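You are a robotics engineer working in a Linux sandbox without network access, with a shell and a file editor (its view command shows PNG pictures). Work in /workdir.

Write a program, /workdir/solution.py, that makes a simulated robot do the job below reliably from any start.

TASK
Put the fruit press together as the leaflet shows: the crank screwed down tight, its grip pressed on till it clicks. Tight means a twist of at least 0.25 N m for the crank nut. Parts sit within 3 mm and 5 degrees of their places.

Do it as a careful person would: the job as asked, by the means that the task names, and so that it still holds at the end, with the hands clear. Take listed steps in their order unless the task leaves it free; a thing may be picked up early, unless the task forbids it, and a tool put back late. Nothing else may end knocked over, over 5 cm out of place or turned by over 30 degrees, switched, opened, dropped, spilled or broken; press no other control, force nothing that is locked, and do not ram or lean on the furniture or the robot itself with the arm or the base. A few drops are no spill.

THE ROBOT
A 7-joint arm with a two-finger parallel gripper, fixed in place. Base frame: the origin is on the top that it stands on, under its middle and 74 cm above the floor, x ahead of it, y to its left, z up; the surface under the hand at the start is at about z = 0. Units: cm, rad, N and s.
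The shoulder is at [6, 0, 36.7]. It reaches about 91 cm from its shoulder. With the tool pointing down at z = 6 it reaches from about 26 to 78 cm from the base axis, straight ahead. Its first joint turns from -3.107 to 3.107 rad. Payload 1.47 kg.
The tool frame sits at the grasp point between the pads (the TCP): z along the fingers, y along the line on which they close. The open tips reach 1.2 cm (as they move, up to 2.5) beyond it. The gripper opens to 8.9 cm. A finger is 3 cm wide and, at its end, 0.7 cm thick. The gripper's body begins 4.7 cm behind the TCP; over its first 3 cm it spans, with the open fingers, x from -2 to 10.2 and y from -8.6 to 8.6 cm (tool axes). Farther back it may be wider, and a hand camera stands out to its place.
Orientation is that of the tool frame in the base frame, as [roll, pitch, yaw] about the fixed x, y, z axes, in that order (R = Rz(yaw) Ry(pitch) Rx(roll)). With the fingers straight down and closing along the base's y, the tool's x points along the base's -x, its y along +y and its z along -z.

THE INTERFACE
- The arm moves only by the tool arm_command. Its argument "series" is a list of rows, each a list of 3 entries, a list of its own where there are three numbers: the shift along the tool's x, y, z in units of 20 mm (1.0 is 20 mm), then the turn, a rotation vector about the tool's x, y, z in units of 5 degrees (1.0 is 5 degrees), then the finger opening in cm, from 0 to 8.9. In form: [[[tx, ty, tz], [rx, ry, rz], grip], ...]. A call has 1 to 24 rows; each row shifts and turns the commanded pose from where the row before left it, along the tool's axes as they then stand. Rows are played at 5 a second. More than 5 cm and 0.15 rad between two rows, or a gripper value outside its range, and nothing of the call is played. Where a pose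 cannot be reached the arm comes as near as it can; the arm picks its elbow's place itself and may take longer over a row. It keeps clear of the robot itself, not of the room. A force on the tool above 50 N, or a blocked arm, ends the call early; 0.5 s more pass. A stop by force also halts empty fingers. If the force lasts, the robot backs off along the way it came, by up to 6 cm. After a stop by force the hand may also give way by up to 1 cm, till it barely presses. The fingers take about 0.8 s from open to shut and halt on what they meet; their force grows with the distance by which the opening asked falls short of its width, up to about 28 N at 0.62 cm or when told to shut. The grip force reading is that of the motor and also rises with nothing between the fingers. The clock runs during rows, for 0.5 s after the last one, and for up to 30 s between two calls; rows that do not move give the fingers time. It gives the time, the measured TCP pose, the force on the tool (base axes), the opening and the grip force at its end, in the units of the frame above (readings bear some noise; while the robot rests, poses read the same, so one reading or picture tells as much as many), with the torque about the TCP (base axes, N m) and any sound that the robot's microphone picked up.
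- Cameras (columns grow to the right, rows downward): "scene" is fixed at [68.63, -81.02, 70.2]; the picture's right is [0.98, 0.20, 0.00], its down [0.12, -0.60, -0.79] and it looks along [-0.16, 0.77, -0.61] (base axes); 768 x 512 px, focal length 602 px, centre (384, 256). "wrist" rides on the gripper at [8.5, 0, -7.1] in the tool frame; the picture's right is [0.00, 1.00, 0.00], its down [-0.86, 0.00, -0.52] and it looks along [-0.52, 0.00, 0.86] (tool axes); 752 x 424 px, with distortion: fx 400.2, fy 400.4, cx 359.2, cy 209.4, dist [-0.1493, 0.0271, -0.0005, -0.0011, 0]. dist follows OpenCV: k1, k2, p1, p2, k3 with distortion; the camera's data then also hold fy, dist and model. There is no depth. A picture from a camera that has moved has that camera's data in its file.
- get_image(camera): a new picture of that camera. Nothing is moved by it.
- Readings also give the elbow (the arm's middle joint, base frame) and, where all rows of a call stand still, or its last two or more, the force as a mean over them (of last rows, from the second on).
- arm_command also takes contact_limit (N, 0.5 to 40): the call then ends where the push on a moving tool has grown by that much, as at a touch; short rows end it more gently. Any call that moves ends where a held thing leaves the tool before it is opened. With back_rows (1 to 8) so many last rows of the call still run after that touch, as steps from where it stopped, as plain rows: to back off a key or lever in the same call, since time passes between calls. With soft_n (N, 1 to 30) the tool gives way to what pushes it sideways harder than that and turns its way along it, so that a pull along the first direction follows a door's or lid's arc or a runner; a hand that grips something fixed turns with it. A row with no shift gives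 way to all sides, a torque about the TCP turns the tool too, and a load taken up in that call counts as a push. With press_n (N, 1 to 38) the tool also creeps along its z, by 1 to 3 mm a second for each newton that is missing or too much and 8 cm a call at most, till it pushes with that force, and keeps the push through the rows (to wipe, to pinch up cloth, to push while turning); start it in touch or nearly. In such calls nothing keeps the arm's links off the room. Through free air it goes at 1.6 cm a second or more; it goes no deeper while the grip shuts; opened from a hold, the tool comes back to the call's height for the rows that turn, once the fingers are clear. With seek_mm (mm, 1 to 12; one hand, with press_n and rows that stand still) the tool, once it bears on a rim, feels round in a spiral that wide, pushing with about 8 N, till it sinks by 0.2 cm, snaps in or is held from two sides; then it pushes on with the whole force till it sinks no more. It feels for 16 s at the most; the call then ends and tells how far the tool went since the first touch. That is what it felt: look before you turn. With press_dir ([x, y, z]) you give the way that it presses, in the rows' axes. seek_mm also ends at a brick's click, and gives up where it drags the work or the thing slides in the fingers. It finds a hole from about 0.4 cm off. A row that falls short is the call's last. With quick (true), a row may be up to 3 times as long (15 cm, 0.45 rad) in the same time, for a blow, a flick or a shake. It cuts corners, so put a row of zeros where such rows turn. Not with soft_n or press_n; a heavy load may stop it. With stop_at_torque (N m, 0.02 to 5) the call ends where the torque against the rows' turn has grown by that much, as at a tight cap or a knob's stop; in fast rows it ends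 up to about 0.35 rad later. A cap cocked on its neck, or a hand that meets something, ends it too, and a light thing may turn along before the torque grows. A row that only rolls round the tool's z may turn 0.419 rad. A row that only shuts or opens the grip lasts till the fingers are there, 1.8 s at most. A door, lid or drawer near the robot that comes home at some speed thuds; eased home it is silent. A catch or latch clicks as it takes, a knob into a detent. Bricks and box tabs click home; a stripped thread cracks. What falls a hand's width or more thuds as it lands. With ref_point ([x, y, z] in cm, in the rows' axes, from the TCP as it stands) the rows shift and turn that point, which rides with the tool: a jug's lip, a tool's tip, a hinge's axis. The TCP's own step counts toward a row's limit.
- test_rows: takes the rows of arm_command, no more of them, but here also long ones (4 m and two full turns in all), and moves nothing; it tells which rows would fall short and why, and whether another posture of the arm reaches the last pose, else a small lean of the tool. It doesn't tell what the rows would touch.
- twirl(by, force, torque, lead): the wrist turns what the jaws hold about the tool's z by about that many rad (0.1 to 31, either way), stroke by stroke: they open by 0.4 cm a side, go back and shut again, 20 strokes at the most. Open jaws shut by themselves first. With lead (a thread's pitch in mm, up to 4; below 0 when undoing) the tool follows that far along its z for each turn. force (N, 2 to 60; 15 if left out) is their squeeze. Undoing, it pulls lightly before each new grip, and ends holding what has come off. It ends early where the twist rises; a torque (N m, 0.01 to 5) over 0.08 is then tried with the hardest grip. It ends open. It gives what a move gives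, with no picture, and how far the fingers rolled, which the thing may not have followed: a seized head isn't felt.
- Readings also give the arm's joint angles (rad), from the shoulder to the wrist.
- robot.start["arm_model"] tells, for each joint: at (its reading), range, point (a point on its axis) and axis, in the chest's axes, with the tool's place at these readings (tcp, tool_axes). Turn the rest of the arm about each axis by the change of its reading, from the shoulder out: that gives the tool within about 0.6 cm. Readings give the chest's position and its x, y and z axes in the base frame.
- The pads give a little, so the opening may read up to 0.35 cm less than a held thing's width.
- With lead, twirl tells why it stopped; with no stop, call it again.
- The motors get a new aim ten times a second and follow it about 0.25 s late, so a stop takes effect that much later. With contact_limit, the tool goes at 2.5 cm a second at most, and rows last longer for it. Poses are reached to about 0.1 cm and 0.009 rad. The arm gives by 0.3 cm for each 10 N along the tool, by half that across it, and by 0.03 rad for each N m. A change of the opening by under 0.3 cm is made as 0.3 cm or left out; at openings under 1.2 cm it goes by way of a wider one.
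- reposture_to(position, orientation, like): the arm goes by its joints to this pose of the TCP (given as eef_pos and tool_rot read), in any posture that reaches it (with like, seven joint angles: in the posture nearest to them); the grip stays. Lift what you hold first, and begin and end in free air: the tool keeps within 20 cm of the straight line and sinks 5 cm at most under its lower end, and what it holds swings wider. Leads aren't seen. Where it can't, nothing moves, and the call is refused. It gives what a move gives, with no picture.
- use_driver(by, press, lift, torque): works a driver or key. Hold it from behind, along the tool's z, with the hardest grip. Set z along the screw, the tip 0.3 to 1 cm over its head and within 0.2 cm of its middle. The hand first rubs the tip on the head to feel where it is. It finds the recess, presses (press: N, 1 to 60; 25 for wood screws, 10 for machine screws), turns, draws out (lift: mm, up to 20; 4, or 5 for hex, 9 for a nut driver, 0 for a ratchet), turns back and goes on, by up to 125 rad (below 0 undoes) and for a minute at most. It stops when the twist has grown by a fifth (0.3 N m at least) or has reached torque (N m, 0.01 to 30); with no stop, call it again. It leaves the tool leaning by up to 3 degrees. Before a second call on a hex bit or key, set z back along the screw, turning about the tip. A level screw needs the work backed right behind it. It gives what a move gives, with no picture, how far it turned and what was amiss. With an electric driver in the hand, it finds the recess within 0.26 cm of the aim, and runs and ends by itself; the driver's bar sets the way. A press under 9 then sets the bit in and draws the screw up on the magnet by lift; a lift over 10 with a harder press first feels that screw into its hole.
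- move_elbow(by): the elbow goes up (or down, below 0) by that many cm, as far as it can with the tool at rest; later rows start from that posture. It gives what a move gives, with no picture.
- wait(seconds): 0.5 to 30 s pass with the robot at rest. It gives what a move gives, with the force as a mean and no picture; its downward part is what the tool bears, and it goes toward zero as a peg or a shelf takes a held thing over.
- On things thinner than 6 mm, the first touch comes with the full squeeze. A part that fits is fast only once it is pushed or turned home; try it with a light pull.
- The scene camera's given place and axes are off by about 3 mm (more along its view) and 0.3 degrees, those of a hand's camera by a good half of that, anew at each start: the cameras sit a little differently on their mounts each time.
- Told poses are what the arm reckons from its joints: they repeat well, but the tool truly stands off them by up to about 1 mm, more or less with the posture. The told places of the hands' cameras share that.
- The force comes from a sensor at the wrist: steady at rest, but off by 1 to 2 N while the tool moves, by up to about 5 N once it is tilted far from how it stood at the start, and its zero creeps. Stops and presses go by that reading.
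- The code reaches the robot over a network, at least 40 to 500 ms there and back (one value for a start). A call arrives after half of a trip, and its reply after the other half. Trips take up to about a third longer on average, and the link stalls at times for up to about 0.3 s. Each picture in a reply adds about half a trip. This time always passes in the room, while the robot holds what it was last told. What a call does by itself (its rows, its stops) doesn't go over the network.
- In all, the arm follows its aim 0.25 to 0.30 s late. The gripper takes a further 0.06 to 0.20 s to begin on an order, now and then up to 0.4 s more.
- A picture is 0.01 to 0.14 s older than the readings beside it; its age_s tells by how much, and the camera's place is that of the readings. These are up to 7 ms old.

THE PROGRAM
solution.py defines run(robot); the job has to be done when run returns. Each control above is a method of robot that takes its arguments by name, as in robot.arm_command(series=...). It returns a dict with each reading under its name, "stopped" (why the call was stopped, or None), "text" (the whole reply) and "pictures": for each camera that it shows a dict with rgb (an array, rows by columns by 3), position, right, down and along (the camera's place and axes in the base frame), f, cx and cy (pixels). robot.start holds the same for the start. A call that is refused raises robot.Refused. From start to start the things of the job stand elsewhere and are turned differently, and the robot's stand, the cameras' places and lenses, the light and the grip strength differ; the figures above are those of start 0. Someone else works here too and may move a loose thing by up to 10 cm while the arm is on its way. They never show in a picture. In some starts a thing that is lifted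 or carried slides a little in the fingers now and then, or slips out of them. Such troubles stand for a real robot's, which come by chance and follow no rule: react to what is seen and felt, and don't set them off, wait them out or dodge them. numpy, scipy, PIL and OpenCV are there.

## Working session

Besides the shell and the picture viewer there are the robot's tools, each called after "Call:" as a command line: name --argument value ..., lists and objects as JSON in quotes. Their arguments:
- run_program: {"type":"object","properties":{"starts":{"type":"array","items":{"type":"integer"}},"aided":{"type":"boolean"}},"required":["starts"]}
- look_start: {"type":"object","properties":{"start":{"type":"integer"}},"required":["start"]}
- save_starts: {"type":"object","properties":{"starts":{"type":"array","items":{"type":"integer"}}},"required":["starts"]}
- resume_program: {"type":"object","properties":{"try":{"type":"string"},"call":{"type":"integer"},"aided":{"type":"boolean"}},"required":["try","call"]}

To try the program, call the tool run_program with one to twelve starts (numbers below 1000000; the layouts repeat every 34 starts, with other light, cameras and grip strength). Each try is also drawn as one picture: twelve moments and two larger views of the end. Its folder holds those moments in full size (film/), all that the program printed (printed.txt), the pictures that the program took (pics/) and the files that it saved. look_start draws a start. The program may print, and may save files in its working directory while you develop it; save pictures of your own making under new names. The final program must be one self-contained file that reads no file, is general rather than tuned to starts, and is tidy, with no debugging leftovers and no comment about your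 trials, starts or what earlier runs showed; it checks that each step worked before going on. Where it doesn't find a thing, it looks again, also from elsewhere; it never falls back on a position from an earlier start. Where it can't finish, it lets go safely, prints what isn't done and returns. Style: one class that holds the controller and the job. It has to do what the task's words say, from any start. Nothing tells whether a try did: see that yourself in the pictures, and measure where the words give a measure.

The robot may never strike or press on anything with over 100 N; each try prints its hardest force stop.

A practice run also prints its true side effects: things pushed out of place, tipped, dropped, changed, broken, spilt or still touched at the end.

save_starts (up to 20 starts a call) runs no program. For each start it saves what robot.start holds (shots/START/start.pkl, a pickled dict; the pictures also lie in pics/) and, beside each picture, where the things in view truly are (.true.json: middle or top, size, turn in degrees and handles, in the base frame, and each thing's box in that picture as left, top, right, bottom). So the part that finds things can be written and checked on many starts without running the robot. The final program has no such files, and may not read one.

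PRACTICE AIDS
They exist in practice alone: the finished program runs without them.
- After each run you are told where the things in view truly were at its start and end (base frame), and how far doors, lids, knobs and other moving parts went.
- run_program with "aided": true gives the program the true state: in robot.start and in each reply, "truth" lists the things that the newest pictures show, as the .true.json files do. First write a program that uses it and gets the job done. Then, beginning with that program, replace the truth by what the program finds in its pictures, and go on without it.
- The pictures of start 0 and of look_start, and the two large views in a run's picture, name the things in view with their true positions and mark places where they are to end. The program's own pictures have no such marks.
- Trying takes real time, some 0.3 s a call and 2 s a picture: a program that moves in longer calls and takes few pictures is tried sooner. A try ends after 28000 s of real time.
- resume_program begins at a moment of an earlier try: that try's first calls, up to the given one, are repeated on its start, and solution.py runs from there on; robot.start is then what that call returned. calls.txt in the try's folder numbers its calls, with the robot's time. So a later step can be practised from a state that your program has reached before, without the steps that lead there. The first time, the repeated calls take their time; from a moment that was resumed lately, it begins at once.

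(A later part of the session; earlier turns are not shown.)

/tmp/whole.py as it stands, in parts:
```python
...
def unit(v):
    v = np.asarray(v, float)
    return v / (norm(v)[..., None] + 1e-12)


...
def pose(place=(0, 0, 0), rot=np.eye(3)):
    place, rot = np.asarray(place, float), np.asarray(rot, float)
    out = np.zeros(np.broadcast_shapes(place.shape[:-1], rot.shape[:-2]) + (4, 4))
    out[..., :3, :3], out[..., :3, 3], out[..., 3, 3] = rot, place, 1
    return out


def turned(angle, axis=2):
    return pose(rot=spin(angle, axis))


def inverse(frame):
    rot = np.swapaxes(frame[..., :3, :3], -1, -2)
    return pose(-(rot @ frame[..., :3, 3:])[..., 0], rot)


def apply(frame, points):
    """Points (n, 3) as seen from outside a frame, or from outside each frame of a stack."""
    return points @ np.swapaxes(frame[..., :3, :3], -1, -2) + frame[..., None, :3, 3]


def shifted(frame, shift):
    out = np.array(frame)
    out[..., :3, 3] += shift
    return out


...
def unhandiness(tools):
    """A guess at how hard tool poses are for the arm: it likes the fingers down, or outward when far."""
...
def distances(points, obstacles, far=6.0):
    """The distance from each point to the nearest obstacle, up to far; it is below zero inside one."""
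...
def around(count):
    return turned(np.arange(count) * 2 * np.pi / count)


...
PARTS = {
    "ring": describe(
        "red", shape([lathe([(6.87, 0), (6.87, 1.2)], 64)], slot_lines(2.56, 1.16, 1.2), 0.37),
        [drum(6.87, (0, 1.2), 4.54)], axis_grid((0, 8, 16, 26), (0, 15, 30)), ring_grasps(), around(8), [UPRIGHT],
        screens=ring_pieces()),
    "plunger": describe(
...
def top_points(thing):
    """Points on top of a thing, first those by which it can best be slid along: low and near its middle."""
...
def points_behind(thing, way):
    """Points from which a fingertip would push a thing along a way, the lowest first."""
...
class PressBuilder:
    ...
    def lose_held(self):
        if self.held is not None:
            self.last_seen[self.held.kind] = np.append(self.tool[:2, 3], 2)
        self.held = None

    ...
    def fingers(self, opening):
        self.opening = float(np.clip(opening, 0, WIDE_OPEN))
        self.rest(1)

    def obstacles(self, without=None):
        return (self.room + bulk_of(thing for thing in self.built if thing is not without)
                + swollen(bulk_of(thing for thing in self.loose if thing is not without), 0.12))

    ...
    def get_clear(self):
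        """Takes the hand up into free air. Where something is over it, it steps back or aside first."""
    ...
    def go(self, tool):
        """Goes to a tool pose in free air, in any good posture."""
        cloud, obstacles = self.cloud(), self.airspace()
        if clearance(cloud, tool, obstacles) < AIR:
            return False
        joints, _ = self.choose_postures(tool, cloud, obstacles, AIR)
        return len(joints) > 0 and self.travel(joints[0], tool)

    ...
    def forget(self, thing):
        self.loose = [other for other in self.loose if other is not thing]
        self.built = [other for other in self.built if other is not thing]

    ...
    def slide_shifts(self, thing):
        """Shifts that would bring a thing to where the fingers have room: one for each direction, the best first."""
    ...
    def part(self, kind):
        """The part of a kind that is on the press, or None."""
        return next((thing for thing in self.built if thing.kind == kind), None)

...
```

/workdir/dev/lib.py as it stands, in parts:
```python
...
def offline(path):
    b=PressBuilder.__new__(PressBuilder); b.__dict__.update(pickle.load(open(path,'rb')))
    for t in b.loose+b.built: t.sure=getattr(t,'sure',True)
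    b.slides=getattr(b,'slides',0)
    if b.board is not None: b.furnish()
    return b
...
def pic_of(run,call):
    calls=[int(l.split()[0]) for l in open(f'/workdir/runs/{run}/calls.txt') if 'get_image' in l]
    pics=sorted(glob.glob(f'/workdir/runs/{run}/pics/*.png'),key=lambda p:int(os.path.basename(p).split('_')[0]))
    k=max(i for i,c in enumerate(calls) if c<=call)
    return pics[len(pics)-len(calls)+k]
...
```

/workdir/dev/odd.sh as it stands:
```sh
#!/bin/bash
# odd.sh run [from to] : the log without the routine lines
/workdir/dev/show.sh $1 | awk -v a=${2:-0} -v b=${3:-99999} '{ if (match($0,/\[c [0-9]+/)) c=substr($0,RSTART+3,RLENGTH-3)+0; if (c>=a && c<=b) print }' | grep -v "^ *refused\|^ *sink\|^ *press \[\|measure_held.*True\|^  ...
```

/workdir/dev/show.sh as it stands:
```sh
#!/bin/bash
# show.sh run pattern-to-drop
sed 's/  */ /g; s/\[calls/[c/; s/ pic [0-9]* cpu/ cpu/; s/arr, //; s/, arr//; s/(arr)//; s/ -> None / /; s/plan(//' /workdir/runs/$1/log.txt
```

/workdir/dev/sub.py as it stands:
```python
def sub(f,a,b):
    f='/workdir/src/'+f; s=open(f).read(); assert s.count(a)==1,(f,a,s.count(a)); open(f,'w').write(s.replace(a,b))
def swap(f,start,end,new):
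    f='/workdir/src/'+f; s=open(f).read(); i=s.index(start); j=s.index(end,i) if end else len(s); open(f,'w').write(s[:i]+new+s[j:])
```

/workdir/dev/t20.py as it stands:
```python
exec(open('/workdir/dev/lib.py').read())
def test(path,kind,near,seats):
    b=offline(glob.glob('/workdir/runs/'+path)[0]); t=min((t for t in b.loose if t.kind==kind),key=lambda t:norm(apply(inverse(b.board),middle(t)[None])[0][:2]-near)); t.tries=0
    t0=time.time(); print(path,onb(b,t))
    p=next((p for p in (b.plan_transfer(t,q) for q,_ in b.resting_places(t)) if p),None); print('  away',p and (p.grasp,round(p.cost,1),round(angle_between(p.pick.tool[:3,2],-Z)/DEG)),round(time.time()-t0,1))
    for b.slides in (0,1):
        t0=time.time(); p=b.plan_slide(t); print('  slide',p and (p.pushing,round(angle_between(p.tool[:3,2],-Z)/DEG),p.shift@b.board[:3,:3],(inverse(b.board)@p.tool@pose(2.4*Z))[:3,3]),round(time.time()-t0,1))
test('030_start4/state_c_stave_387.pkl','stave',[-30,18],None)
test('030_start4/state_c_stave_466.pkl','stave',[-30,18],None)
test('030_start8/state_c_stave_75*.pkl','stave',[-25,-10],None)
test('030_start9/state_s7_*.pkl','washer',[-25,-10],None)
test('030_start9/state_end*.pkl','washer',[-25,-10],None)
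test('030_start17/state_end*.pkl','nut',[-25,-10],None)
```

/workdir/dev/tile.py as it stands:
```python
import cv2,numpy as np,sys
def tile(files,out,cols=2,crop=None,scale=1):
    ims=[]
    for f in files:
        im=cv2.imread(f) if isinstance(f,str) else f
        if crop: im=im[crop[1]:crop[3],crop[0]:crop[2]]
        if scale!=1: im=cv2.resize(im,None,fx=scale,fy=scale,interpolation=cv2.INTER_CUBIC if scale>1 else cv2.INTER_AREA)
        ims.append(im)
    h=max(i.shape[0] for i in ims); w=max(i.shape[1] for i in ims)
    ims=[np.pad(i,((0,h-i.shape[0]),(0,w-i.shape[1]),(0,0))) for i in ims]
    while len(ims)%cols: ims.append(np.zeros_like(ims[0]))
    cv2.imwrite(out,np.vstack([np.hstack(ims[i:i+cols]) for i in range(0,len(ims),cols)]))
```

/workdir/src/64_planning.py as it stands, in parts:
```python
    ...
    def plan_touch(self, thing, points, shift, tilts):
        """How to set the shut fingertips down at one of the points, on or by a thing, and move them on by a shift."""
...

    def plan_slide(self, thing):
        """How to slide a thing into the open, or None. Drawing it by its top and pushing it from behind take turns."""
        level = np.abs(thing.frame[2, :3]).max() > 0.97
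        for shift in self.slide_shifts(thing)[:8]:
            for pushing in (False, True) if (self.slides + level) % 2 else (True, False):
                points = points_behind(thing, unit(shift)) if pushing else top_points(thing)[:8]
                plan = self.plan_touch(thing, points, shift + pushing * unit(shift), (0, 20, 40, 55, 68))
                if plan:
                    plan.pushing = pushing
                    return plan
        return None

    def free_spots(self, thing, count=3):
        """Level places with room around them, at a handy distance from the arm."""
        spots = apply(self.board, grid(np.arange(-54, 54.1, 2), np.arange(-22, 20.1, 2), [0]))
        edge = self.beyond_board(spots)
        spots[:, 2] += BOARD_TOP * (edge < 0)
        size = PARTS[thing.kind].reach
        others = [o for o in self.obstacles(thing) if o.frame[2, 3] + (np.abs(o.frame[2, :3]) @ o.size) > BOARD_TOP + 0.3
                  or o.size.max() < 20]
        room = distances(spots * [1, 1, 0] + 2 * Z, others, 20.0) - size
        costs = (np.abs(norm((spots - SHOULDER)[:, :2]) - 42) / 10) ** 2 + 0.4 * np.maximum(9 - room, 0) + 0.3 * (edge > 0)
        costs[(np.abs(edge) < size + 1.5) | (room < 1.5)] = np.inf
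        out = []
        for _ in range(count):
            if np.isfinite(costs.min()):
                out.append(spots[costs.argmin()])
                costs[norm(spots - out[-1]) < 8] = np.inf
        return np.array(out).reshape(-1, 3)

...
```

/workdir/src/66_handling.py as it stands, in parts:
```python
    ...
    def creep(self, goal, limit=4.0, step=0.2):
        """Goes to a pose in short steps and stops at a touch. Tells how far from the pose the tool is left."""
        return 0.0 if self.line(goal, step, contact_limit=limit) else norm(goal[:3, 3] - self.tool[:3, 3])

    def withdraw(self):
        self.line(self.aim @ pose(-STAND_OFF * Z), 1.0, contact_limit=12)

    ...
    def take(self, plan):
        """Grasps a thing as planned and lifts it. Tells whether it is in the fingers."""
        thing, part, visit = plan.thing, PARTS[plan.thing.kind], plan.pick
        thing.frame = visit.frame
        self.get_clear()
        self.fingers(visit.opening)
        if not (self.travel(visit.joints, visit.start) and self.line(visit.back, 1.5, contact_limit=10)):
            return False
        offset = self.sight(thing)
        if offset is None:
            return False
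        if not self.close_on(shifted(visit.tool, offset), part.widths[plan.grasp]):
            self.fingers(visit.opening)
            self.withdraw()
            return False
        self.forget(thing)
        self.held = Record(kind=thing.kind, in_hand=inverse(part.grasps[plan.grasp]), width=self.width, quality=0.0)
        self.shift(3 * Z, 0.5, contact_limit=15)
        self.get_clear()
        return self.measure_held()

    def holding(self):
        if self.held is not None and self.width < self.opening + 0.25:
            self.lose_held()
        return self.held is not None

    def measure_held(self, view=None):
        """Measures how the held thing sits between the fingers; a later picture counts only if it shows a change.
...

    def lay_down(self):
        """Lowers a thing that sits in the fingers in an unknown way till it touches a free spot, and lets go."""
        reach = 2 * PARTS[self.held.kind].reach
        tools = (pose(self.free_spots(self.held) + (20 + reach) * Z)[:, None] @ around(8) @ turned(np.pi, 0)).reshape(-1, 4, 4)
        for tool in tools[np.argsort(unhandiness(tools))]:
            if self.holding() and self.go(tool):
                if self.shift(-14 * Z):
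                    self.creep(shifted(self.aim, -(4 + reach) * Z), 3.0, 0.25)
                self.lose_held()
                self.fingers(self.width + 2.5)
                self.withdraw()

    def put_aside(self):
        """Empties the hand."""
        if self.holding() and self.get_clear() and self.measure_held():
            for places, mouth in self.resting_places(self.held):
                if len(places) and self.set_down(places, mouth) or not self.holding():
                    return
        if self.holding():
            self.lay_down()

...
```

```bash
cd /workdir && cat > dev/t22.py <<'EOF'
exec(open('/workdir/dev/lib.py').read())
b=offline(glob.glob('/workdir/runs/037_start7/state_end*')[0]); t=[t for t in b.loose if t.kind=='stave'][0]; t.tries=0
print(inverse(b.board)@b.leaflet, inverse(b.board)@t.frame)
sh=b.slide_shifts(t); print(np.array(sh)@b.board[:3,:3])
pts=top_points(t); print(apply(inverse(b.board),pts)[:16])
EOF
python3 dev/t22.py
cat > /tmp/v.py <<'EOF'
exec(open('/workdir/dev/lib.py').read())
ims=[cv2.imread(pic_of('037_start10',c)) for c in (569,575,576)]
ims=[(255*(i/255.)**.75).astype(np.uint8) for i in ims]
cv2.imwrite('/workdir/dev/a.png',np.vstack([np.hstack(ims[:2]),np.hstack([ims[2],0*ims[2]])]))
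EOF
python3 /tmp/v.py; grep -n "" runs/037_start10/calls.txt | sed -n 566,582p | cut -c1-200
```

```text
[[ 1.    -0.003  0.002 27.873]
 [ 0.003  1.     0.008 20.802]
 [-0.002 -0.008  1.     0.325]
 [ 0.     0.     0.     1.   ]] [[-0.112 -0.002  0.994 -3.401]
 [ 0.994 -0.01   0.112 10.261]
 [ 0.01   1.     0.003  1.945]
 [ 0.     0.     0.     1.   ]]
[[-5.543  2.296  0.   ]
 [-4.243  4.243  0.   ]
 [-2.296  5.543  0.   ]
 [-6.     0.     0.   ]
 [ 0.     6.     0.   ]
 [ 2.296  5.543  0.   ]
 [ 6.364  6.364  0.   ]
 [12.01   4.975  0.   ]
 [-5.543 -2.296  0.   ]
 [13.     0.     0.   ]
 [-1.414 -1.414  0.   ]
 [-0.765 -1.848  0.   ]
 [-0.    -2.     0.   ]
 [ 0.765 -1.848  0.   ]
 [ 1.414 -1.414  0.   ]
 [ 1.848 -0.765  0.   ]]
[[-3.292 10.176  2.444]
 [-3.292 10.176  2.444]
 [-3.095 10.197  2.445]
 [-3.444 10.648  2.449]
 [-2.898 10.219  2.446]
 [-3.981 10.098  2.442]
 [-3.128  9.609  2.439]
 [-3.719  9.541  2.437]
 [-3.597 11.119  2.453]
 [-2.482 10.072  2.445]
 [-4.451 10.729  2.448]
 [-2.482 10.95   2.454]
 [-4.582 10.129  2.441]
 [-4.408  9.465  2.435]
 [-4.67  10.019  2.44 ]
 [-2.964  9.041  2.433]]
566:566 994.3 s reposture_to
567:567 995.8 s reposture_to
568:568 1000.4 s arm_command
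569:569 1000.6 s get_image
570:570 1003.4 s arm_command
571:571 1005.1 s arm_command
572:572 1006.4 s arm_command
573:573 1009.1 s arm_command
574:574 1010.9 s arm_command
575:575 1011.0 s get_image
576:576 1011.7 s get_image
577:577 1013.7 s reposture_to
578:578 1015.3 s reposture_to
579:579 1016.6 s reposture_to
580:580 1016.8 s get_image
581:581 1018.6 s reposture_to
582:582 1020.3 s reposture_to
```

View /workdir/dev/a.png

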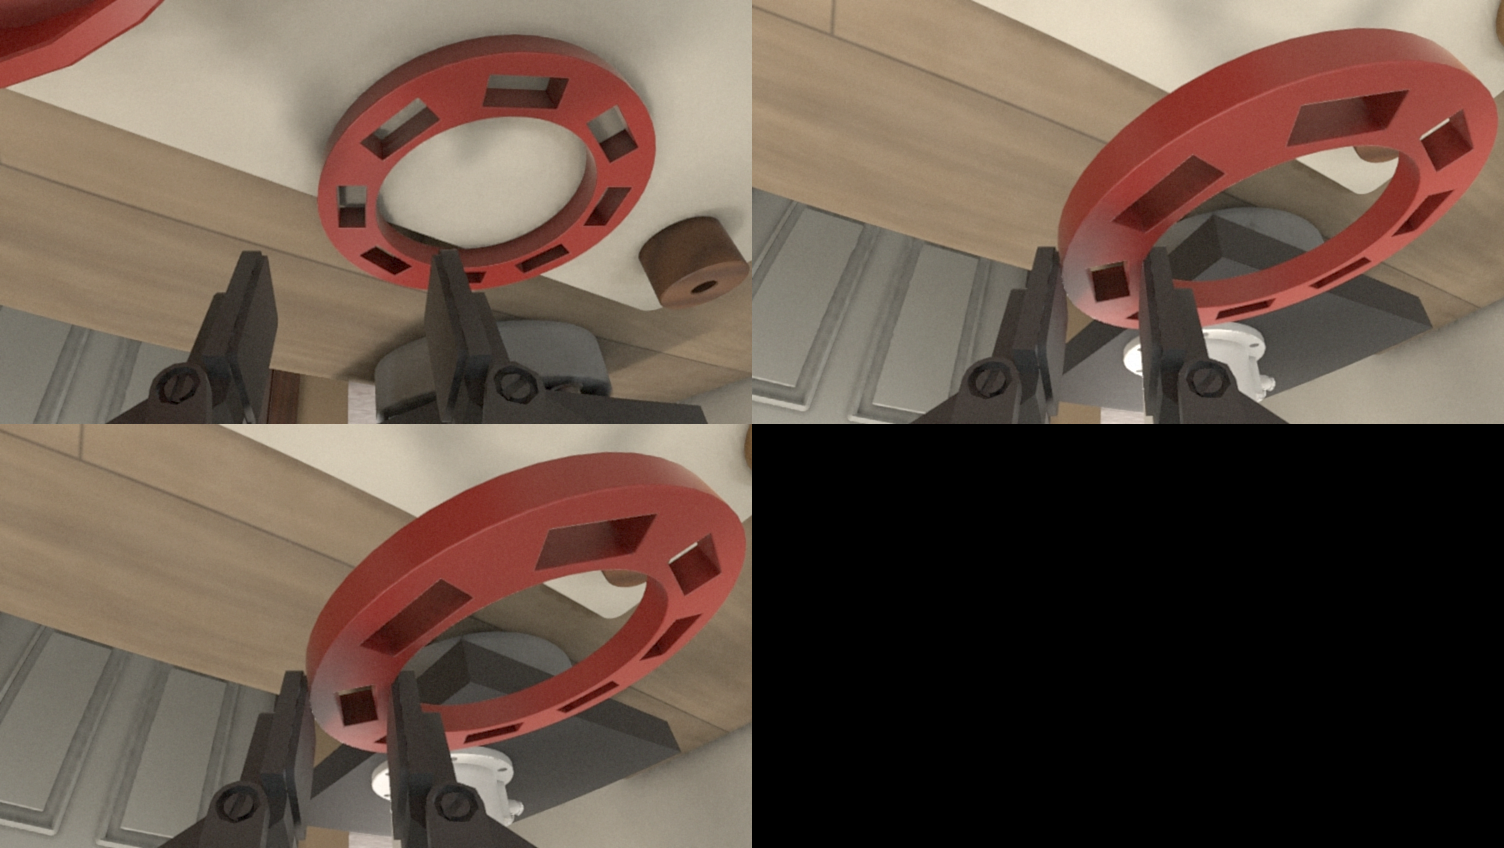

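```bash
cd /workdir && cat > /tmp/e.py <<'EOF'
exec(open('/workdir/dev/sub.py').read())
swap('64_planning.py','    def plan_slide(self, thing):','    def free_spots(','''    def plan_slide(self, thing):
        """How to slide a thing into the open, or None. Drawing it by its top and pushing it from behind take turns."""
        level, shifts, tops = np.abs(thing.frame[2, :3]).max() > 0.97, self.slide_shifts(thing)[:8], top_points(thing)
        tops = tops[np.argsort(-distances(tops + 2.5 * Z, self.obstacles(thing), 1.8), kind="stable")[:8]]
        for pushing in (False, True) if (self.slides + level) % 2 else (True, False):
            for shift in shifts:
                points = points_behind(thing, unit(shift)) if pushing else tops
                plan = self.plan_touch(thing, points, shift + pushing * unit(shift), (0, 20, 40, 55, 68))
                if plan:
                    plan.pushing = pushing
                    return plan
        return None

''')
sub('66_handling.py','''        self.forget(thing)
        self.held = Record(kind=thing.kind, in_hand=inverse(part.grasps[plan.grasp]), width=self.width, quality=0.0)
        self.shift(3 * Z, 0.5, contact_limit=15)
        self.get_clear()
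        return self.measure_held()
''','''        self.forget(thing)
        self.held = Record(kind=thing.kind, in_hand=inverse(part.grasps[plan.grasp]), width=self.width, quality=0.0)
        self.slides, grasped = 0, self.aim
        self.shift(3 * Z, 0.5, contact_limit=15)
        self.get_clear()
        if not self.measure_held() and self.holding() and thing.kind != "stave":
            self.lower_blindly(grasped)
        return self.holding() and self.held.quality > 0
''')
swap('66_handling.py','    def lay_down(self):','    def put_aside(','''    def lower_blindly(self, tool):
        """Lowers a thing that sits in the fingers in an unknown way toward a pose till it touches, and lets go."""
        self.creep(tool, 3.0, 0.3)
        self.lose_held()
        self.fingers(self.width + 2.5)
        self.withdraw()

    def lay_down(self):
        """Gets rid of the held thing at a free spot."""
        height = 20 + 2 * PARTS[self.held.kind].reach
        tools = (pose(self.free_spots(self.held) + height * Z)[:, None] @ around(8) @ turned(np.pi, 0)).reshape(-1, 4, 4)
        for tool in tools[np.argsort(unhandiness(tools))]:
            if self.holding() and self.go(tool):
                self.lower_blindly(shifted(tool, (2 - height) * Z) if self.shift(-14 * Z) else self.aim)

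''')
EOF
python3 /tmp/e.py; cat > dev/t22.py <<'EOF'
exec(open('/workdir/dev/t20.py').read().split("test('030")[0])
test('037_start7/state_end*.pkl','stave',[-3,10],None)
EOF
python3 dev/t22.py; cat dev/t16.py; dev/odd.sh 037_start13 | grep -v "^fit_part.*True\|take.*True" | cut -c1-170
```

```text
037_start7/state_end*.pkl stave[-3.4 10.3  1.9] t90 q0.84
  away None 0.1
  slide (False, 20, array([-2.475,  2.475,  0.   ]), array([-2.196, 11.115,  2.991])) 5.2
  slide (False, 20, array([-5.543,  2.296,  0.   ]), array([-2.196, 11.115,  2.991])) 6.7
exec(open('/workdir/dev/lib.py').read())
kind=sys.argv[1]; N=int(sys.argv[2]); rng=np.random.default_rng(1); part=PARTS[kind]
step={'stave':3,'ring':4,'plunger':5,'spacer':6,'washer':7,'nut':8,'grip':9}[kind]
B=[offline(glob.glob(f'/workdir/runs/029_start{s}/state_s{step}_*.pkl')[0]) for s in (0,1,2,3,5,6)]
def stance(v):
    if v=='lying': return {'grip':part.stances[-1],'spacer':pose(2.38*Z,spin(np.pi/2,0)),'plunger':pose(4.2*Z,spin(104.5*DEG,0))}[kind]
    if v=='over': return pose({'ring':1.2,'plunger':11.2,'grip':4.2}[kind]*Z,spin(np.pi,0))
    return part.stances[rng.integers(len(part.stances))] if kind=='nut' else part.stances[0]
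v=sys.argv[3] if len(sys.argv)>3 else ''
res=[]; t0=time.time()
while len(res)<N:
    b=B[len(res)%6]; b.loose=[]; b.furnish()
    x,y=rng.uniform(-48,48),rng.uniform(-22,23)
    edge=max(abs(x)-42,abs(y-2.5)-16)
    f=b.board@pose((x,y,(BOARD_TOP if edge<0 else 0)+.02))@turned(rng.uniform(0,7))@stance(v)
    pts=apply(f,np.vstack([part.skin,part.core]))
    if abs(edge)<1.5 or distances(pts,b.room+bulk_of(b.built)).min()<-.05: continue
    t=new_thing(kind,f); b.loose=[t]
    seats={'grip':lambda:b.part('nut').frame@GRIP_SEAT@around(24),'stave':lambda:b.pan@stave_seats(PAN_SLOTS[5:6]),'ring':lambda:b.pan@pose(RING_SEAT*Z)@around(8),
      'nut':lambda:b.pan@pose(SPINDLE_TOP*Z)@around(24)}.get(kind,lambda:b.pan@pose({'plunger':PAN_FLOOR,'spacer':SPACER_SEAT,'washer':WASHER_SEAT}[kind]*Z)@around(24))()
    r='direct' if b.plan_transfer(t,seats) else 'away' if any(b.plan_transfer(t,p) for p,_ in b.resting_places(t)) else 'slide' if b.plan_slide(t) else 'NONE'
    res.append(r)
    if r in('slide','NONE'): print(r,len(res)%6,np.round([x,y]),'base',middle(t)[:2].round(),'r %.0f'%norm((middle(t)-SHOULDER)[:2]),'gap %.1f'%distances(pts+.3*Z,b.room[1:]).min(),flush=True)
print(kind,v,{k:res.count(k) for k in set(res)},round(time.time()-t0))
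=== STEP 0 call 0 clock 0
 TRAVEL FAILED 9 [-1.23 -0.52 -0.44 2.56 0.17 1.14 1. ] [-1.44 -0.53 -0.32 2.61 0.17 1.09 1.34] 
 TRAVEL FAILED 9 [-1.23 -0.52 -0.44 2.56 0.17 1.14 1. ] [-1.5 -0.95 0.2 2.71 0.24 1.31 2.23] 
=== STEP 1 call 35 clock 59.3
=== STEP 2 call 68 clock 128.0
 call 183 arm_command {'seek_mm': 4, 'press_n': 6} F [0.2 0.1 1. ] M [-0.01 0. 0.04] w 3.32 | stopped in row 3: it sank and bears again, or is held from two sides | ['the
 plan_transfer(stave[-41.31 13.89 3.04] t90 q0.88) [c 197-196] 
 plan_transfer(stave[-33.34 10.02 1.87] t90 q0.87) [c 197-196] 
 plan_transfer(stave[-34.91 16.93 1.89] t90 q0.84) [c 197-196] 
 call 206 arm_command {} F [-0.3 0. 0. ] M [-0.01 -0.02 0.03] w 0.0 | stopped in row 4: the held thing left the tool | []
 measure_held() -> False [c 209-208] nothing held
 take(stave g173 w1.0 c4.0 tilt 35/55 open 3.2/3.2)) -> False [c 197-208] 
 search(stave) [c 209-229] 
 call 267 arm_command {'contact_limit': 12} F [ 0.2 -0.1 0.4] M [-0.03 -0.02 0.02] w 5.59 | None | ['out of reach, approached as far as the arm can: row 6 (row 6: the arm
review() -> True [c 269-282] 
=== STEP 3 call 282 clock 547.7
 plan_transfer(stave[-34.95 16.88 1.93] t90 q0.88) [c 291-290] 
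 plan_transfer(stave[-33.38 10. 1.95] t90 q0.85) [c 291-290] 
 plan_transfer(stave[-34.95 16.88 1.93] t90 q0.88) [c 291-290] 
 plan_transfer(stave[-34.95 16.88 1.93] t90 q0.88) [c 291-290] 
 plan_transfer(stave[-33.38 10. 1.95] t90 q0.85) [c 291-290] 
 plan_transfer(stave[-33.38 10. 1.95] t90 q0.85) [c 291-290] 
 plan_slide(stave[-34.95 16.88 1.93] t90 q0.88) -> touch( tilt 0 shift [0. 9. 0.]) [c 291-290] 
 draw(touch( tilt 0 shift [0. 9. 0.])) -> [ 8.99 -0.06 -1.77] [c 291-299] 
 slide(stave[-34.88 25.87 1.93] t90 q0.88) -> True [c 291-300] 
 plan_transfer(stave[-35.02 20.62 0.79] t90 q0.80) [c 313-312] 
 plan_transfer(stave[-35.02 20.62 0.79] t90 q0.80) [c 313-312] 
 plan_transfer(stave[-35.02 20.62 0.79] t90 q0.80) [c 313-312] 
 plan_slide(stave[-35.02 20.62 0.79] t90 q0.80) -> touch( tilt 20 shift [-1.34 3.23 0. ]) [c 313-312] 
 draw(touch( tilt 20 shift [-1.34 3.23 0. ])) -> [ 3.26 1.25 -0.35] [c 313-323] 
 slide(stave[-36.26 23.88 0.79] t90 q0.80) -> True [c 313-324] 
 plan_transfer(stave[-17.77 7.57 2.65] t97 q0.82) [c 335-334] 
 plan_transfer(stave[-17.77 7.57 2.65] t97 q0.82) [c 335-334] 
 plan_transfer(stave[-17.77 7.57 2.65] t97 q0.82) [c 335-334] 
 plan_slide(stave[-17.77 7.57 2.65] t97 q0.82) -> touch(PUSH tilt 0 shift [-4.16 1.72 0. ]) [c 335-334] 
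 push(touch(PUSH tilt 0 shift [-4.16 1.72 0. ])) -> [ 1.47 3.58 -0.05] [c 335-341] 
 slide(stave[-21.35 9.04 2.65] t97 q0.82) -> True [c 335-342] 
 plan_transfer(stave[-21.46 8.6 1.89] t90 q0.91) [c 353-352] 
 plan_transfer(stave[-21.46 8.6 1.89] t90 q0.91) [c 353-352] 
 plan_transfer(stave[-21.46 8.6 1.89] t90 q0.91) [c 353-352] 
 plan_slide(stave[-21.46 8.6 1.89] t90 q0.91) -> touch( tilt 0 shift [-1. 0. 0.]) [c 353-352] 
 draw(touch( tilt 0 shift [-1. 0. 0.])) -> [ 0.07 0.98 -0.01] [c 353-360] 
 slide(stave[-22.44 8.68 1.89] t90 q0.91) -> True [c 353-361] 
 plan_transfer(stave[-12.75 5.87 1.92] t89 q0.86) [c 370-369] 
 set_down(1.50) -> True [c 384-401] 
 give_way([-0.2 0.4 -0.5], [-0.07 -0.02 0.04]) [c 437-439] at [-3.87 -3.96 10.42] F [0.1 0.5 0. ]
 give_way([-0.2 0.4 -0.5], [-0.07 -0.02 0.04]) [c 441-443] at [-3.9 -4.04 10.43] F [ 1. -0.1 -0.1]
 plan_transfer(stave[-33.36 10.02 1.94] t90 q0.90) [c 458-457] 
 plan_transfer(stave[-33.36 10.02 1.94] t90 q0.90) [c 458-457] 
 plan_transfer(stave[-33.36 10.02 1.94] t90 q0.90) [c 458-457] 
 plan_slide(stave[-33.36 10.02 1.94] t90 q0.90) -> touch( tilt 0 shift [-18. 0. 0.]) [c 458-457] 
 draw(touch( tilt 0 shift [-18. 0. 0.])) -> [-0.05 17.96 -1.32] [c 458-466] 
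 slide(stave[-51.32 10. 1.94] t90 q0.90) -> True [c 458-467] 
 call 500 arm_command {'seek_mm': 4, 'press_n': 6} F [-0.4 0.7 0.1] M [-0.11 -0.04 0.06] w 3.27 | stopped in row 3: it sank and bears again, or is held from two sides | [
 give_way([-0.3 0.3 -0.7], [-0.08 0. 0.04]) [c 502-504] at [-5.28 -0.03 10.58] F [ 1. -0.9 -0.3]
 give_way([-0.3 0.3 -0.7], [-0.08 0. 0.04]) [c 506-508] at [-5.26 0.03 10.59] F [0.2 0.2 0.1]
 give_way([-0.3 0.3 -0.7], [-0.08 0. 0.04]) [c 510-512] at [-5.3 -0.07 10.59] F [ 1.4 -1.2 -0.5]
 give_way([-0.3 0.3 -0.7], [-0.08 0. 0.04]) [c 514-516] at [-5.3 -0.02 10.57] F [ 0.5 -0.5 -0.4]
 give_way([-0.3 0.3 -0.7], [-0.08 0. 0.04]) [c 518-520] at [-5.22 0.01 10.56] F [-0.1 -0.5 -0.4]
 give_way([-0.3 0.3 -0.7], [-0.08 0. 0.04]) [c 522-524] at [-5.24 -0.06 10.6 ] F [ 1.4 -0.3 -0.1]
 plan_slide(stave[-22.42 8.65 1.93] t90 q0.85) -> touch(PUSH tilt 0 shift [10. -0. 0.]) [c 582-581] 
 push(touch(PUSH tilt 0 shift [10. -0. 0.])) -> [-0.06 -9.46 -0.06] [c 582-591] 
 slide(stave[-12.97 8.58 1.93] t90 q0.85) -> True [c 582-592] 
review() -> True [c 631-643] 
=== STEP 4 call 643 clock 1264.8
 call 661 reposture_to {} F [0.7 0. 0.7] M [-0.03 0.09 0. ] w 1.67 | the held thing left the tool | ['heard: thud']
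 TRAVEL FAILED 661 [-1.26 0.03 0.13 2.3 0.26 0.66 -1.07] [-1.04 -0.33 -0.08 2.55 0.32 1.05 -2.07] the held thing left the tool; the commanded pose i
 bring_over(2.30) [c 661-661] 
 bring_over(2.30) [c 662-661] 
 bring_over(2.30) [c 662-661] 
 search(ring) [c 662-674] 
=== STEP 5 call 703 clock 1382.9
=== STEP 6 call 737 clock 1448.2
 call 766 arm_command {'seek_mm': 4, 'press_n': 6} F [0.6 0.6 0. ] M [-0.13 -0.04 -0.02] w 4.64 | stopped in row 3: it sank and bears again, or is held from two sides | [
=== STEP 7 call 769 clock 1522.9
=== STEP 8 call 809 clock 1597.3
 start_thread(False) -> True [c 836-843] 
 call 946 arm_command {'stop_at_torque': 0.07} F [ 0.4 0.4 -0.9] M [-0.05 0.06 0.02] w 3.43 | stopped in row 8: the torque grew by the amount asked | []
 push_round(nut[ 1.78 0.6 22.06] t0 q1.00) -> True [c 945-947] 
 tighten(nut[ 1.62 -0.98 22.06] t0 q1.00) -> True [c 953-978] 
screw_down() -> True [c 856-987] 
=== STEP 9 call 987 clock 2012.8
put_grip [c 1014-1025] 
 call 1052 arm_command {'press_n': np.float64(11.6)} F [-2.5 3.1 10.7] M [0.04 0.14 0.03] w 0.0 | None | ['heard: snap']
press_on(grip[ 6.07 -0.63 24.61] t1 q0.83, [ 29.39 -35.97 26.71], 38) [c 1041-1053] 
=== STEP 10 call 1069 clock 2166.1
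 tighten(nut[-1.42 1.16 22.16] t0 q1.00) -> True [c 1077-1098] 
screw_down() -> True [c 1070-1107] 
=== STEP 11 call 1107 clock 2229.3
 TRAVEL FAILED 1110 [-1.28 -0.56 -0.22 2.79 0.05 0.89 1.08] [-1.39 -0.91 0.38 2.9 0.49 0.77 1.06] 
review() -> True [c 1108-1118] 
=== STEP 12 call 1118 clock 2248.4
END 1119 2253.9 ['stave', 'stave', 'stave', 'stave', 'stave', 'stave', 'stave', 'stave', 'ring', 'plunger', 'spacer', 'washer', 'nut', 'grip']
```

```bash
cd /workdir && for s in 9 12 14 17; do echo "#### $s"; dev/odd.sh 037_start$s | grep -v "^fit_part.*True\|take.*True\|plan_transfer\|^review.*True\|^ *slide\|^screw_down.*True\|push_round\|stop_at_torque\|^END" | cut -c1-170; done
```

```text
#### 9
=== STEP 0 call 0 clock 0
=== STEP 1 call 34 clock 48.2
=== STEP 2 call 68 clock 115.9
 call 95 arm_command {'seek_mm': 4, 'press_n': 6} F [0. 0. 0.2] M [-0.02 0.03 0. ] w 1.01 | stopped in row 3: it sank and bears again, or is held from two sides | ['the t
 give_way([ 0. 0.1 -0.4], [-0.03 0.01 0.01]) [c 97-99] at [-3.71 4.05 10.52] F [ 0.7 -0.4 0.1]
 give_way([ 0. 0.1 -0.4], [-0.03 0.01 0.01]) [c 101-103] at [-3.79 4.05 10.51] F [ 0.2 -0.2 0.2]
 give_way([ 0. 0.1 -0.4], [-0.03 0.01 0.01]) [c 105-107] at [-3.8 4.02 10.51] F [ 1.4 -0.9 -0.5]
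 give_way([ 0. 0.1 -0.4], [-0.03 0.01 0.01]) [c 109-111] at [-3.78 3.99 10.5 ] F [ 2.1 -1.2 -0.6]
 call 144 arm_command {'seek_mm': 4, 'press_n': 6} F [0.6 0. 0.3] M [-0.04 0.03 -0.02] w 3.31 | stopped in row 3: it sank and bears again, or is held from two sides | ['t
=== STEP 3 call 250 clock 429.6
 set_down(1.50) -> True [c 269-282] 
 call 359 arm_command {'seek_mm': 4, 'press_n': 6} F [-0.4 0.1 0.6] M [-0.02 0.06 0. ] w 3.29 | stopped in row 3: it sank and bears again, or is held from two sides | ['t
 plan_slide(stave[-34.52 9.22 1.89] t90 q0.82) -> touch( tilt 0 shift [-18. 0. 0.]) [c 371-370] 
 draw(touch( tilt 0 shift [-18. 0. 0.])) -> [-0.06 18.01 -1.39] [c 371-381] 
 call 407 arm_command {} F [ 1. 0.3 -0.8] M [0.01 0.09 0.06] w 2.21 | stopped in row 4: the held thing left the tool | []
 measure_held() -> False [c 410-409] nothing held
 take(stave g57 w3.3 c3.4 tilt 30/60 open 5.5/5.5)) -> False [c 395-409] 
 search(stave) [c 410-421] 
 plan_slide(stave[-28.55 17.69 1.9 ] t90 q0.84) -> touch( tilt 0 shift [-3.44 8.31 0. ]) [c 467-466] 
 draw(touch( tilt 0 shift [-3.44 8.31 0. ])) -> [ 8.25 3.53 -2.18] [c 467-474] 
 plan_slide(stave[-29.82 20.6 0.52] t90 q0.65) -> touch( tilt 0 shift [0. 3.5 0. ]) [c 488-487] 
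 draw(touch( tilt 0 shift [0. 3.5 0. ])) -> [ 3.51 0.03 -0.04] [c 488-496] 
=== STEP 4 call 552 clock 993.4
=== STEP 5 call 583 clock 1047.6
 TRAVEL FAILED 599 [-1.19 1.07 -0.12 0.74 0.03 0.92 0.22] [-1.38 -0.25 0.12 2.34 0.67 1.27 -2.07] 
 bring_over(16.80) [c 600-599] 
 TRAVEL FAILED 599 [-1.19 1.07 -0.12 0.74 0.03 0.92 0.22] [-1.38 -0.25 0.12 2.34 0.67 1.27 -2.07] 
 bring_over(16.80) [c 600-599] 
=== STEP 6 call 618 clock 1113.6
 call 646 arm_command {'seek_mm': 4, 'press_n': 6} F [0.1 1. 0.2] M [-0.12 0.05 0.02] w 4.73 | stopped in row 3: it sank and bears again, or is held from two sides | ['th
=== STEP 7 call 649 clock 1173.2
 call 667 arm_command {'contact_limit': 15} F [ 0.1 0.6 -1.3] M [-0.08 0.05 0.04] w 3.17 | None | ["out of reach, approached as far as the arm can: row 4 (row 4: the arm 
 call 669 arm_command {'contact_limit': 12} F [ 0.4 0.4 -1.5] M [-0.06 0.1 0.05] w 3.17 | None | ["out of reach, approached as far as the arm can: row 2 (row 2: the arm w
 call 670 arm_command {'contact_limit': 12} F [ 0.3 0.3 -1.6] M [-0.05 0.1 0.04] w 3.17 | None | ["out of reach, approached as far as the arm can: row 1 (row 1: the arm w
 call 684 arm_command {'seek_mm': 4, 'press_n': 6} F [-0.2 0.7 -0.7] M [-0.12 0.06 0.06] w 3.12 | stopped in row 3: it sank and bears again, or is held from two sides | [
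 seen_in False 1 [-0.28 0.04 -0.02] [-0.06 0.52 -0.05] q0.74
=== STEP 8 call 695 clock 1253.9
 start_thread(False) -> True [c 727-734] 
 tighten(nut[-1.84 -0.44 22.08] t0 q1.00) -> True [c 849-875] 
=== STEP 9 call 884 clock 1660.6
put_grip [c 912-926] 
 call 954 arm_command {'press_n': np.float64(18.2)} F [-3.9 2.7 18.4] M [0.06 0.32 0.02] w 0.0 | None | ['heard: snap']
press_on(grip[-4.87 -3.8 24.64] t0 q0.82, [ 26.17 -25.03 26.75], 38) [c 944-955] 
=== STEP 10 call 969 clock 1798.6
 tighten(nut[-1.87 -0.17 22.1 ] t0 q1.00) -> True [c 976-998] 
=== STEP 11 call 1005 clock 1852.0
=== STEP 12 call 1016 clock 1867.5
#### 12
=== STEP 0 call 0 clock 0
=== STEP 1 call 31 clock 45.2
=== STEP 2 call 62 clock 105.5
 seen_in False 1 [ 0.05 0.23 -0.22] [-0.35 0.1 -0.3 ] q0.89
 call 181 arm_command {'seek_mm': 4, 'press_n': 6} F [ 0.1 -0.6 -0.2] M [ 0.06 0.16 -0.03] w 3.32 | stopped in row 3: it sank and bears again, or is held from two sides |
 close_on(3.30) -> False [c 198-200] 
 take(stave g56 w3.3 c2.6 tilt 21/60 open 5.5/5.5)) -> False [c 194-202] 
 set_down(1.50) -> True [c 220-235] 
=== STEP 3 call 278 clock 486.4
 call 313 arm_command {'seek_mm': 4, 'press_n': 6} F [1.2 0.9 0.6] M [-0.15 0.12 0.03] w 3.28 | stopped in row 3: it sank and bears again, or is held from two sides | ['t
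 call 341 arm_command {} F [0.3 1.5 0.3] M [-0.18 0.06 -0.04] w 2.4 | stopped in row 4: the held thing left the tool | []
 measure_held() -> False [c 344-343] nothing held
 take(stave g56 w3.3 c3.2 tilt 24/60 open 5.5/5.5)) -> False [c 329-343] 
 search(stave) [c 344-353] 
 plan_slide(stave[-26.22 8.83 1.96] t90 q0.89) -> touch( tilt 0 shift [13. -0. 0.]) [c 441-440] 
 draw(touch( tilt 0 shift [13. -0. 0.])) -> [13.02 0.07 -0.08] [c 441-451] 
=== STEP 4 call 504 clock 876.2
=== STEP 5 call 536 clock 930.0
 call 570 arm_command {'seek_mm': 4, 'press_n': 6} F [0.7 0.6 0. ] M [-0.11 0.15 0.03] w 3.2 | None | ['the tool went since the first touch: [0.02, -0.25, -8.0]']
=== STEP 6 call 575 clock 1002.0
=== STEP 7 call 608 clock 1060.1
 call 643 arm_command {'seek_mm': 4, 'press_n': 6} F [ 0.3 -0.1 1.5] M [0.04 0.05 0.01] w 3.16 | stopped in row 3: it sank and bears again, or is held from two sides | ['
=== STEP 8 call 646 clock 1126.5
 start_thread(False) -> True [c 672-679] 
 tighten(nut[ 1.89 -0.4 22.12] t0 q1.00) -> True [c 793-820] 
=== STEP 9 call 828 clock 1502.4
 plan_slide(grip[-16.06 -16.17 2.14] t180 q0.86) -> touch(PUSH tilt 20 shift [-3.18 -3.18 0. ]) [c 842-841] 
 push(touch(PUSH tilt 20 shift [-3.18 -3.18 0. ])) -> [-0.79 -0.73 -0.05] [c 842-849] 
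 plan_slide(grip[-16.5 -16.46 2.07] t171 q0.62) -> touch( tilt 0 shift [-2.47 -2.47 0. ]) [c 871-870] 
 draw(touch( tilt 0 shift [-2.47 -2.47 0. ])) -> [-2.48 -2.43 0.21] [c 871-883] 
put_grip [c 917-932] 
 call 959 arm_command {'press_n': np.float64(21.5)} F [-4.2 -1.3 21.5] M [-0.1 0.25 0.03] w 0.0 | None | ['heard: snap']
press_on(grip[ 6.1 0.8 24.68] t2 q0.83, [51.11 25.84 26.77], 38) [c 947-960] 
=== STEP 10 call 972 clock 1752.1
 tighten(nut[ 1.62 -0.86 22.11] t0 q1.00) -> True [c 981-1006] 
=== STEP 11 call 1016 clock 1818.6
=== STEP 12 call 1028 clock 1836.8
#### 14
=== STEP 0 call 0 clock 0
=== STEP 1 call 28 clock 39.8
=== STEP 2 call 62 clock 103.8
 bring_over(2.30) [c 154-153] 
 bring_over(2.30) [c 154-153] 
 bring_over(2.30) [c 154-153] 
 set_down(1.50) -> True [c 155-170] 
 set_down(1.50) -> True [c 226-242] 
=== STEP 3 call 288 clock 494.0
 call 386 arm_command {} F [1. 0.4 1.1] M [-0.08 0.02 -0.04] w 2.44 | stopped in row 1: the held thing left the tool | []
 close_on(3.30) -> False [c 384-386] 
 take(stave g35 w3.3 c4.2 tilt 28/75 open 5.5/5.5)) -> False [c 378-388] 
 seen_in False 1 [ 0.04 0.19 -0.26] [-1.59 0.11 0.26] q0.88
 close_on(3.30) -> False [c 461-463] 
 take(stave g34 w3.3 c5.0 tilt 26/75 open 5.5/5.5)) -> False [c 455-465] 
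 plan_slide(stave[-37.24 17.63 2.31] t91 q0.64) -> touch( tilt 20 shift [6.36 6.36 0. ]) [c 478-477] 
 draw(touch( tilt 20 shift [6.36 6.36 0. ])) -> [ 8.98 0.1 -2.48] [c 478-487] 
=== STEP 4 call 541 clock 923.9
=== STEP 5 call 572 clock 975.7
=== STEP 6 call 605 clock 1031.8
=== STEP 7 call 639 clock 1091.7
 TRAVEL FAILED 661 [-1.33 -0.68 0.13 2.95 0.73 1.32 0.81] [-0.51 0.03 0.19 2.19 0.02 0.93 0.71] 
 bring_over(2.60) [c 658-661] 
=== STEP 8 call 673 clock 1148.2
 start_thread(False) -> False [c 698-704] 
 call 715 arm_command {'seek_mm': 4, 'press_n': 5} F [ 2.9 -7.5 1.5] M [-0.05 0.05 0.38] w 1.08 | None | ['the tool went since the first touch: [-0.14, 0.36, -0.05]']
 start_thread(True) -> True [c 711-719] 
 tighten(nut[-1.89 -0.22 22.09] t0 q1.00) -> True [c 835-860] 
=== STEP 9 call 868 clock 1563.8
put_grip [c 898-930] 
 call 961 arm_command {'press_n': np.float64(21.5)} F [-6.6 2.5 21.7] M [ 0.03 0.25 -0.04] w 0.0 | None | ['heard: snap']
press_on(grip[-5.34 -3.17 24.66] t1 q0.85, [ 43.34 -12.62 26.75], 38) [c 948-962] 
=== STEP 10 call 977 clock 1737.7
 tighten(nut[-1.89 0.09 22.04] t0 q1.00) -> True [c 988-1011] 
=== STEP 11 call 1018 clock 1798.2
=== STEP 12 call 1028 clock 1811.2
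#### 17
=== STEP 0 call 0 clock 0
=== STEP 1 call 32 clock 45.8
=== STEP 2 call 67 clock 114.3
 call 139 arm_command {'seek_mm': 4, 'press_n': 6} F [ 0.3 0.7 -0.2] M [-0.01 0.02 0.07] w 3.27 | stopped in row 3: it sank and bears again, or is held from two sides | [
 sight(stave[-26.83 -1.57 1.9 ] t90 q0.91) [c 194-194] 
 take(stave g57 w3.3 c4.2 tilt 30/60 open 4.7/5.5)) -> False [c 188-194] 
 call 225 arm_command {'seek_mm': 4, 'press_n': 6} F [-0.3 0.3 0.1] M [0.02 0.04 0.03] w 3.27 | stopped in row 3: it sank and bears again, or is held from two sides | ['t
=== STEP 3 call 241 clock 426.2
 set_down(1.50) -> True [c 262-275] 
 search(stave) [c 305-324] 
 creep stop left 0.75 at [-41.2 9.81 4.97] call 418 [-0.3 -0.4 0.7] stopped in row 3: the force on the tool changed by as much as was asked; the commanded pose now lies o
 creep stop left 0.75 at [-41.2 9.81 4.97] call 419 [-0.3 -0.5 0.7] stopped in row 3: the force on the tool changed by as much as was asked; the commanded pose now lies o
 close_on(3.30) -> False [c 417-419] 
 take(stave g57 w3.3 c4.9 tilt 30/60 open 4.1/5.5)) -> False [c 410-421] 
 creep stop left 0.77 at [-41.13 9.85 5.02] call 436 [-0.6 -0.3 1.1] stopped in row 3: the force on the tool changed by as much as was asked; the commanded pose now lies 
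 creep stop left 0.77 at [-41.13 9.85 5.02] call 437 [-0.6 0. 1. ] stopped in row 4: the force on the tool changed by as much as was asked; the commanded pose now lies on
 close_on(3.30) -> False [c 435-437] 
 take(stave g56 w3.3 c5.4 tilt 30/60 open 4.1/5.5)) -> False [c 431-439] 
 plan_slide(stave[-37.98 8.67 1.98] t90 q0.85) -> touch( tilt 0 shift [-18. 0. 0.]) [c 449-448] 
 draw(touch( tilt 0 shift [-18. 0. 0.])) -> [ 0.15 18. -2.41] [c 449-457] 
 call 483 reposture_to {} F [0.6 0.1 0. ] M [-0.01 0.08 0.04] w 2.41 | the held thing left the tool | ['heard: thud']
 TRAVEL FAILED 483 [-1.16 0.68 1.57 2.33 -0.31 0.86 0.14] [-1.69 -0.04 0.2 2.3 0.7 1.67 0.64] the held thing left the tool; the commanded pose i
 bring_over(2.30) [c 482-483] 
 bring_over(2.30) [c 484-483] 
 bring_over(2.30) [c 484-483] 
 search(stave) [c 484-496] 
 call 530 arm_command {'seek_mm': 4, 'press_n': 6} F [0.3 2.6 6.8] M [ 0.14 -0.09 0.04] w 3.33 | None | ['the tool went since the first touch: [-0.06, -0.03, -0.19]']
 insert(1.50) -> False [c 527-531] at [ 3.94 -4.01 11.45] F [0.6 1.1 0.2]
 call 541 arm_command {'seek_mm': 4, 'press_n': 6} F [1.4 1.1 6.4] M [ 0.06 -0.17 -0.01] w 3.33 | None | ['the tool went since the first touch: [-0.08, -0.02, -0.22]']
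 insert(1.50) -> False [c 538-542] at [ 3.93 -3.89 11.44] F [1.3 1. 0.5]
 call 554 arm_command {'seek_mm': 4, 'press_n': 6} F [0.5 0.7 0.3] M [-0.05 0.02 0. ] w 3.27 | stopped in row 3: it sank and bears again, or is held from two sides | ['th
 TRAVEL FAILED 568 [-1.32 -0.69 0.24 2.67 0.25 1.23 0.61] [-1.55 -1.01 0.25 2.9 0.57 1.23 1.54] 
 TRAVEL FAILED 569 [-1.33 -0.73 0.26 2.68 0.27 1.23 0.83] [-1.39 -0.86 0.4 2.73 0.41 1.22 1.89] 
=== STEP 4 call 574 clock 1047.2
=== STEP 5 call 606 clock 1104.9
=== STEP 6 call 647 clock 1180.1
 call 675 arm_command {'seek_mm': 4, 'press_n': 6} F [ 0.5 -0.1 0.3] M [-0.03 0.06 0.01] w 4.72 | stopped in row 3: it sank and bears again, or is held from two sides | [
=== STEP 7 call 678 clock 1247.4
 call 719 arm_command {'seek_mm': 4, 'press_n': 6} F [ 1. 0.4 -0.1] M [-0.06 0.08 0.04] w 3.17 | stopped in row 3: it sank and bears again, or is held from two sides | ['
=== STEP 8 call 722 clock 1327.1
 start_thread(False) -> True [c 751-758] 
 tighten(nut[ 1.8 0.49 22. ] t0 q1.00) -> True [c 873-901] 
=== STEP 9 call 909 clock 1729.2
put_grip [c 936-961] 
 call 990 arm_command {'press_n': np.float64(21.5)} F [-4. 2.8 21.6] M [0.06 0.26 0.02] w 0.0 | None | ['heard: snap']
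press_on(grip[ 4.87 3.81 24.69] t1 q0.80, [ 33.87 -25.01 26.79], 38) [c 977-991] 
=== STEP 10 call 1004 clock 1885.4
 tighten(nut[ 1.59 1.04 22.17] t0 q1.00) -> False [c 1012-1033] 
 tighten(nut[ 1.86 0.16 22.11] t0 q1.00) -> True [c 1046-1065] 
=== STEP 11 call 1073 clock 1986.4
=== STEP 12 call 1084 clock 2001.5
```

```bash
cd /workdir && grep -n "plunger\|TRAVEL" runs/037_start9/log.txt | cut -c1-200 | head -20; grep -n -B6 "TRAVEL FAILED 661" runs/037_start14/log.txt | cut -c1-220;  grep -n -B6 "TRAVEL FAILED 568" runs/037_start17/log.txt | cut -c1-220; grep -n "call 66[79]\|call 670" runs/037_start9/log.txt; grep -c refused runs/037_*/log.txt
```

```text
256: plan_transfer(plunger[46.12  1.31  6.23] t11 q0.83, arr) -> plan(plunger g5 w3.2 c2.2 tilt 25/35 open 5.4/5.4) [calls 590-589 pic 112 cpu 1] 
257:  sight(plunger[46.12  1.31  6.23] t11 q0.83) -> [ 0.    0.02 -0.1 ] [calls 593-593 pic 113 cpu 0] 
260: take(plan(plunger g5 w3.2 c2.2 tilt 25/35 open 5.4/5.4)) -> True [calls 590-599 pic 114 cpu 0] 
261:   TRAVEL FAILED 599 [-1.19  1.07 -0.12  0.74  0.03  0.92  0.22] [-1.38 -0.25  0.12  2.34  0.67  1.27 -2.07] 
263:   TRAVEL FAILED 599 [-1.19  1.07 -0.12  0.74  0.03  0.92  0.22] [-1.38 -0.25  0.12  2.34  0.67  1.27 -2.07] 
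276: let_go(4.74) -> plunger[ 0.14  0.   10.24] t1 q1.00 [calls 616-617 pic 116 cpu 0] 
278: confirm(plunger[ 0.   0.  10.4] t0 q0.89, arr) -> True [calls 618-618 pic 117 cpu 0] 
279:fit_part(plunger, arr, 16.00) -> True [calls 584-618 pic 117 cpu 4] 
414:END 1017 1872.7 ['stave', 'stave', 'stave', 'stave', 'stave', 'stave', 'stave', 'stave', 'ring', 'plunger', 'spacer', 'washer', 'nut', 'grip']
288-  close_on(arr, 3.40) -> True [calls 652-654 pic 130 cpu 0] 
289-  measure_held() -> True [calls 657-657 pic 131 cpu 0] q0.96 w3.28 moved [-0.01 -0.03  0.19] [-0.74  1.02  0.02]
290- take(plan(washer g1 w3.4 c1.8 tilt 41/0 open 5.6/5.6)) -> True [calls 647-657 pic 131 cpu 0] 
291-   refused 657 reposture_to it found no way there; [-1.38 -0.49  0.24  2.99  0.86  1.14  0.64] [-1.41 -0.71  0.19  2.93  0.75  1.38  0.79]
292-   refused 659 reposture_to it found no way there; [-1.35 -0.63  0.16  2.96  0.77  1.28  0.76] [-1.41 -0.71  0.19  2.93  0.75  1.38  0.79]
293-   refused 661 reposture_to it found no way there; [-1.33 -0.68  0.13  2.95  0.73  1.32  0.81] [-1.41 -0.71  0.19  2.93  0.75  1.38  0.79]
294:   TRAVEL FAILED 661 [-1.33 -0.68  0.13  2.95  0.73  1.32  0.81] [-0.51  0.03  0.19  2.19  0.02  0.93  0.71] 
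238-   seen_in True 1 [-0.05  0.13 -0.13] [-1.21 -0.17  0.47] q0.76
239- confirm(stave[ 3.87 -3.87 10.17] t0 q0.76, arr) -> True [calls 557-557 pic 116 cpu 0] 
240-fit_part(stave, arr, 1.50) -> True [calls 396-557 pic 116 cpu 10] 
241-   refused 566 reposture_to it found no way there; [-1.25 -0.55  0.26  2.55  0.12  1.24  0.11] [-1.42 -0.78  0.28  2.72  0.35  1.24  0.82]
242-   refused 568 reposture_to it found no way there; [-1.32 -0.69  0.24  2.67  0.25  1.23  0.61] [-1.42 -0.78  0.28  2.72  0.35  1.24  0.82]
243-   refused 568 reposture_to it found no way there; [-1.32 -0.69  0.24  2.67  0.25  1.23  0.61] [-1.36 -0.72  0.25  2.69  0.28  1.23  0.68]
244:  TRAVEL FAILED 568 [-1.32 -0.69  0.24  2.67  0.25  1.23  0.61] [-1.55 -1.01  0.25  2.9   0.57  1.23  1.54] 
306:   call 667 arm_command {'contact_limit': 15} F [ 0.1  0.6 -1.3] M [-0.08  0.05  0.04] w 3.17 | None | ["out of reach, approached as far as the arm can: row 4 (row 4: the arm would meet the robot's body; short by 0."]
307:   call 669 arm_command {'contact_limit': 12} F [ 0.4  0.4 -1.5] M [-0.06  0.1   0.05] w 3.17 | None | ["out of reach, approached as far as the arm can: row 2 (row 2: the arm would meet the robot's body; short by 1."]
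308:   call 670 arm_command {'contact_limit': 12} F [ 0.3  0.3 -1.6] M [-0.05  0.1   0.04] w 3.17 | None | ["out of reach, approached as far as the arm can: row 1 (row 1: the arm would meet the robot's body; short by 2."]
runs/037_start10/log.txt:17
runs/037_start12/log.txt:7
runs/037_start13/log.txt:11
runs/037_start14/log.txt:9
runs/037_start17/log.txt:8
runs/037_start4/log.txt:11
runs/037_start7/log.txt:3
runs/037_start9/log.txt:4
```

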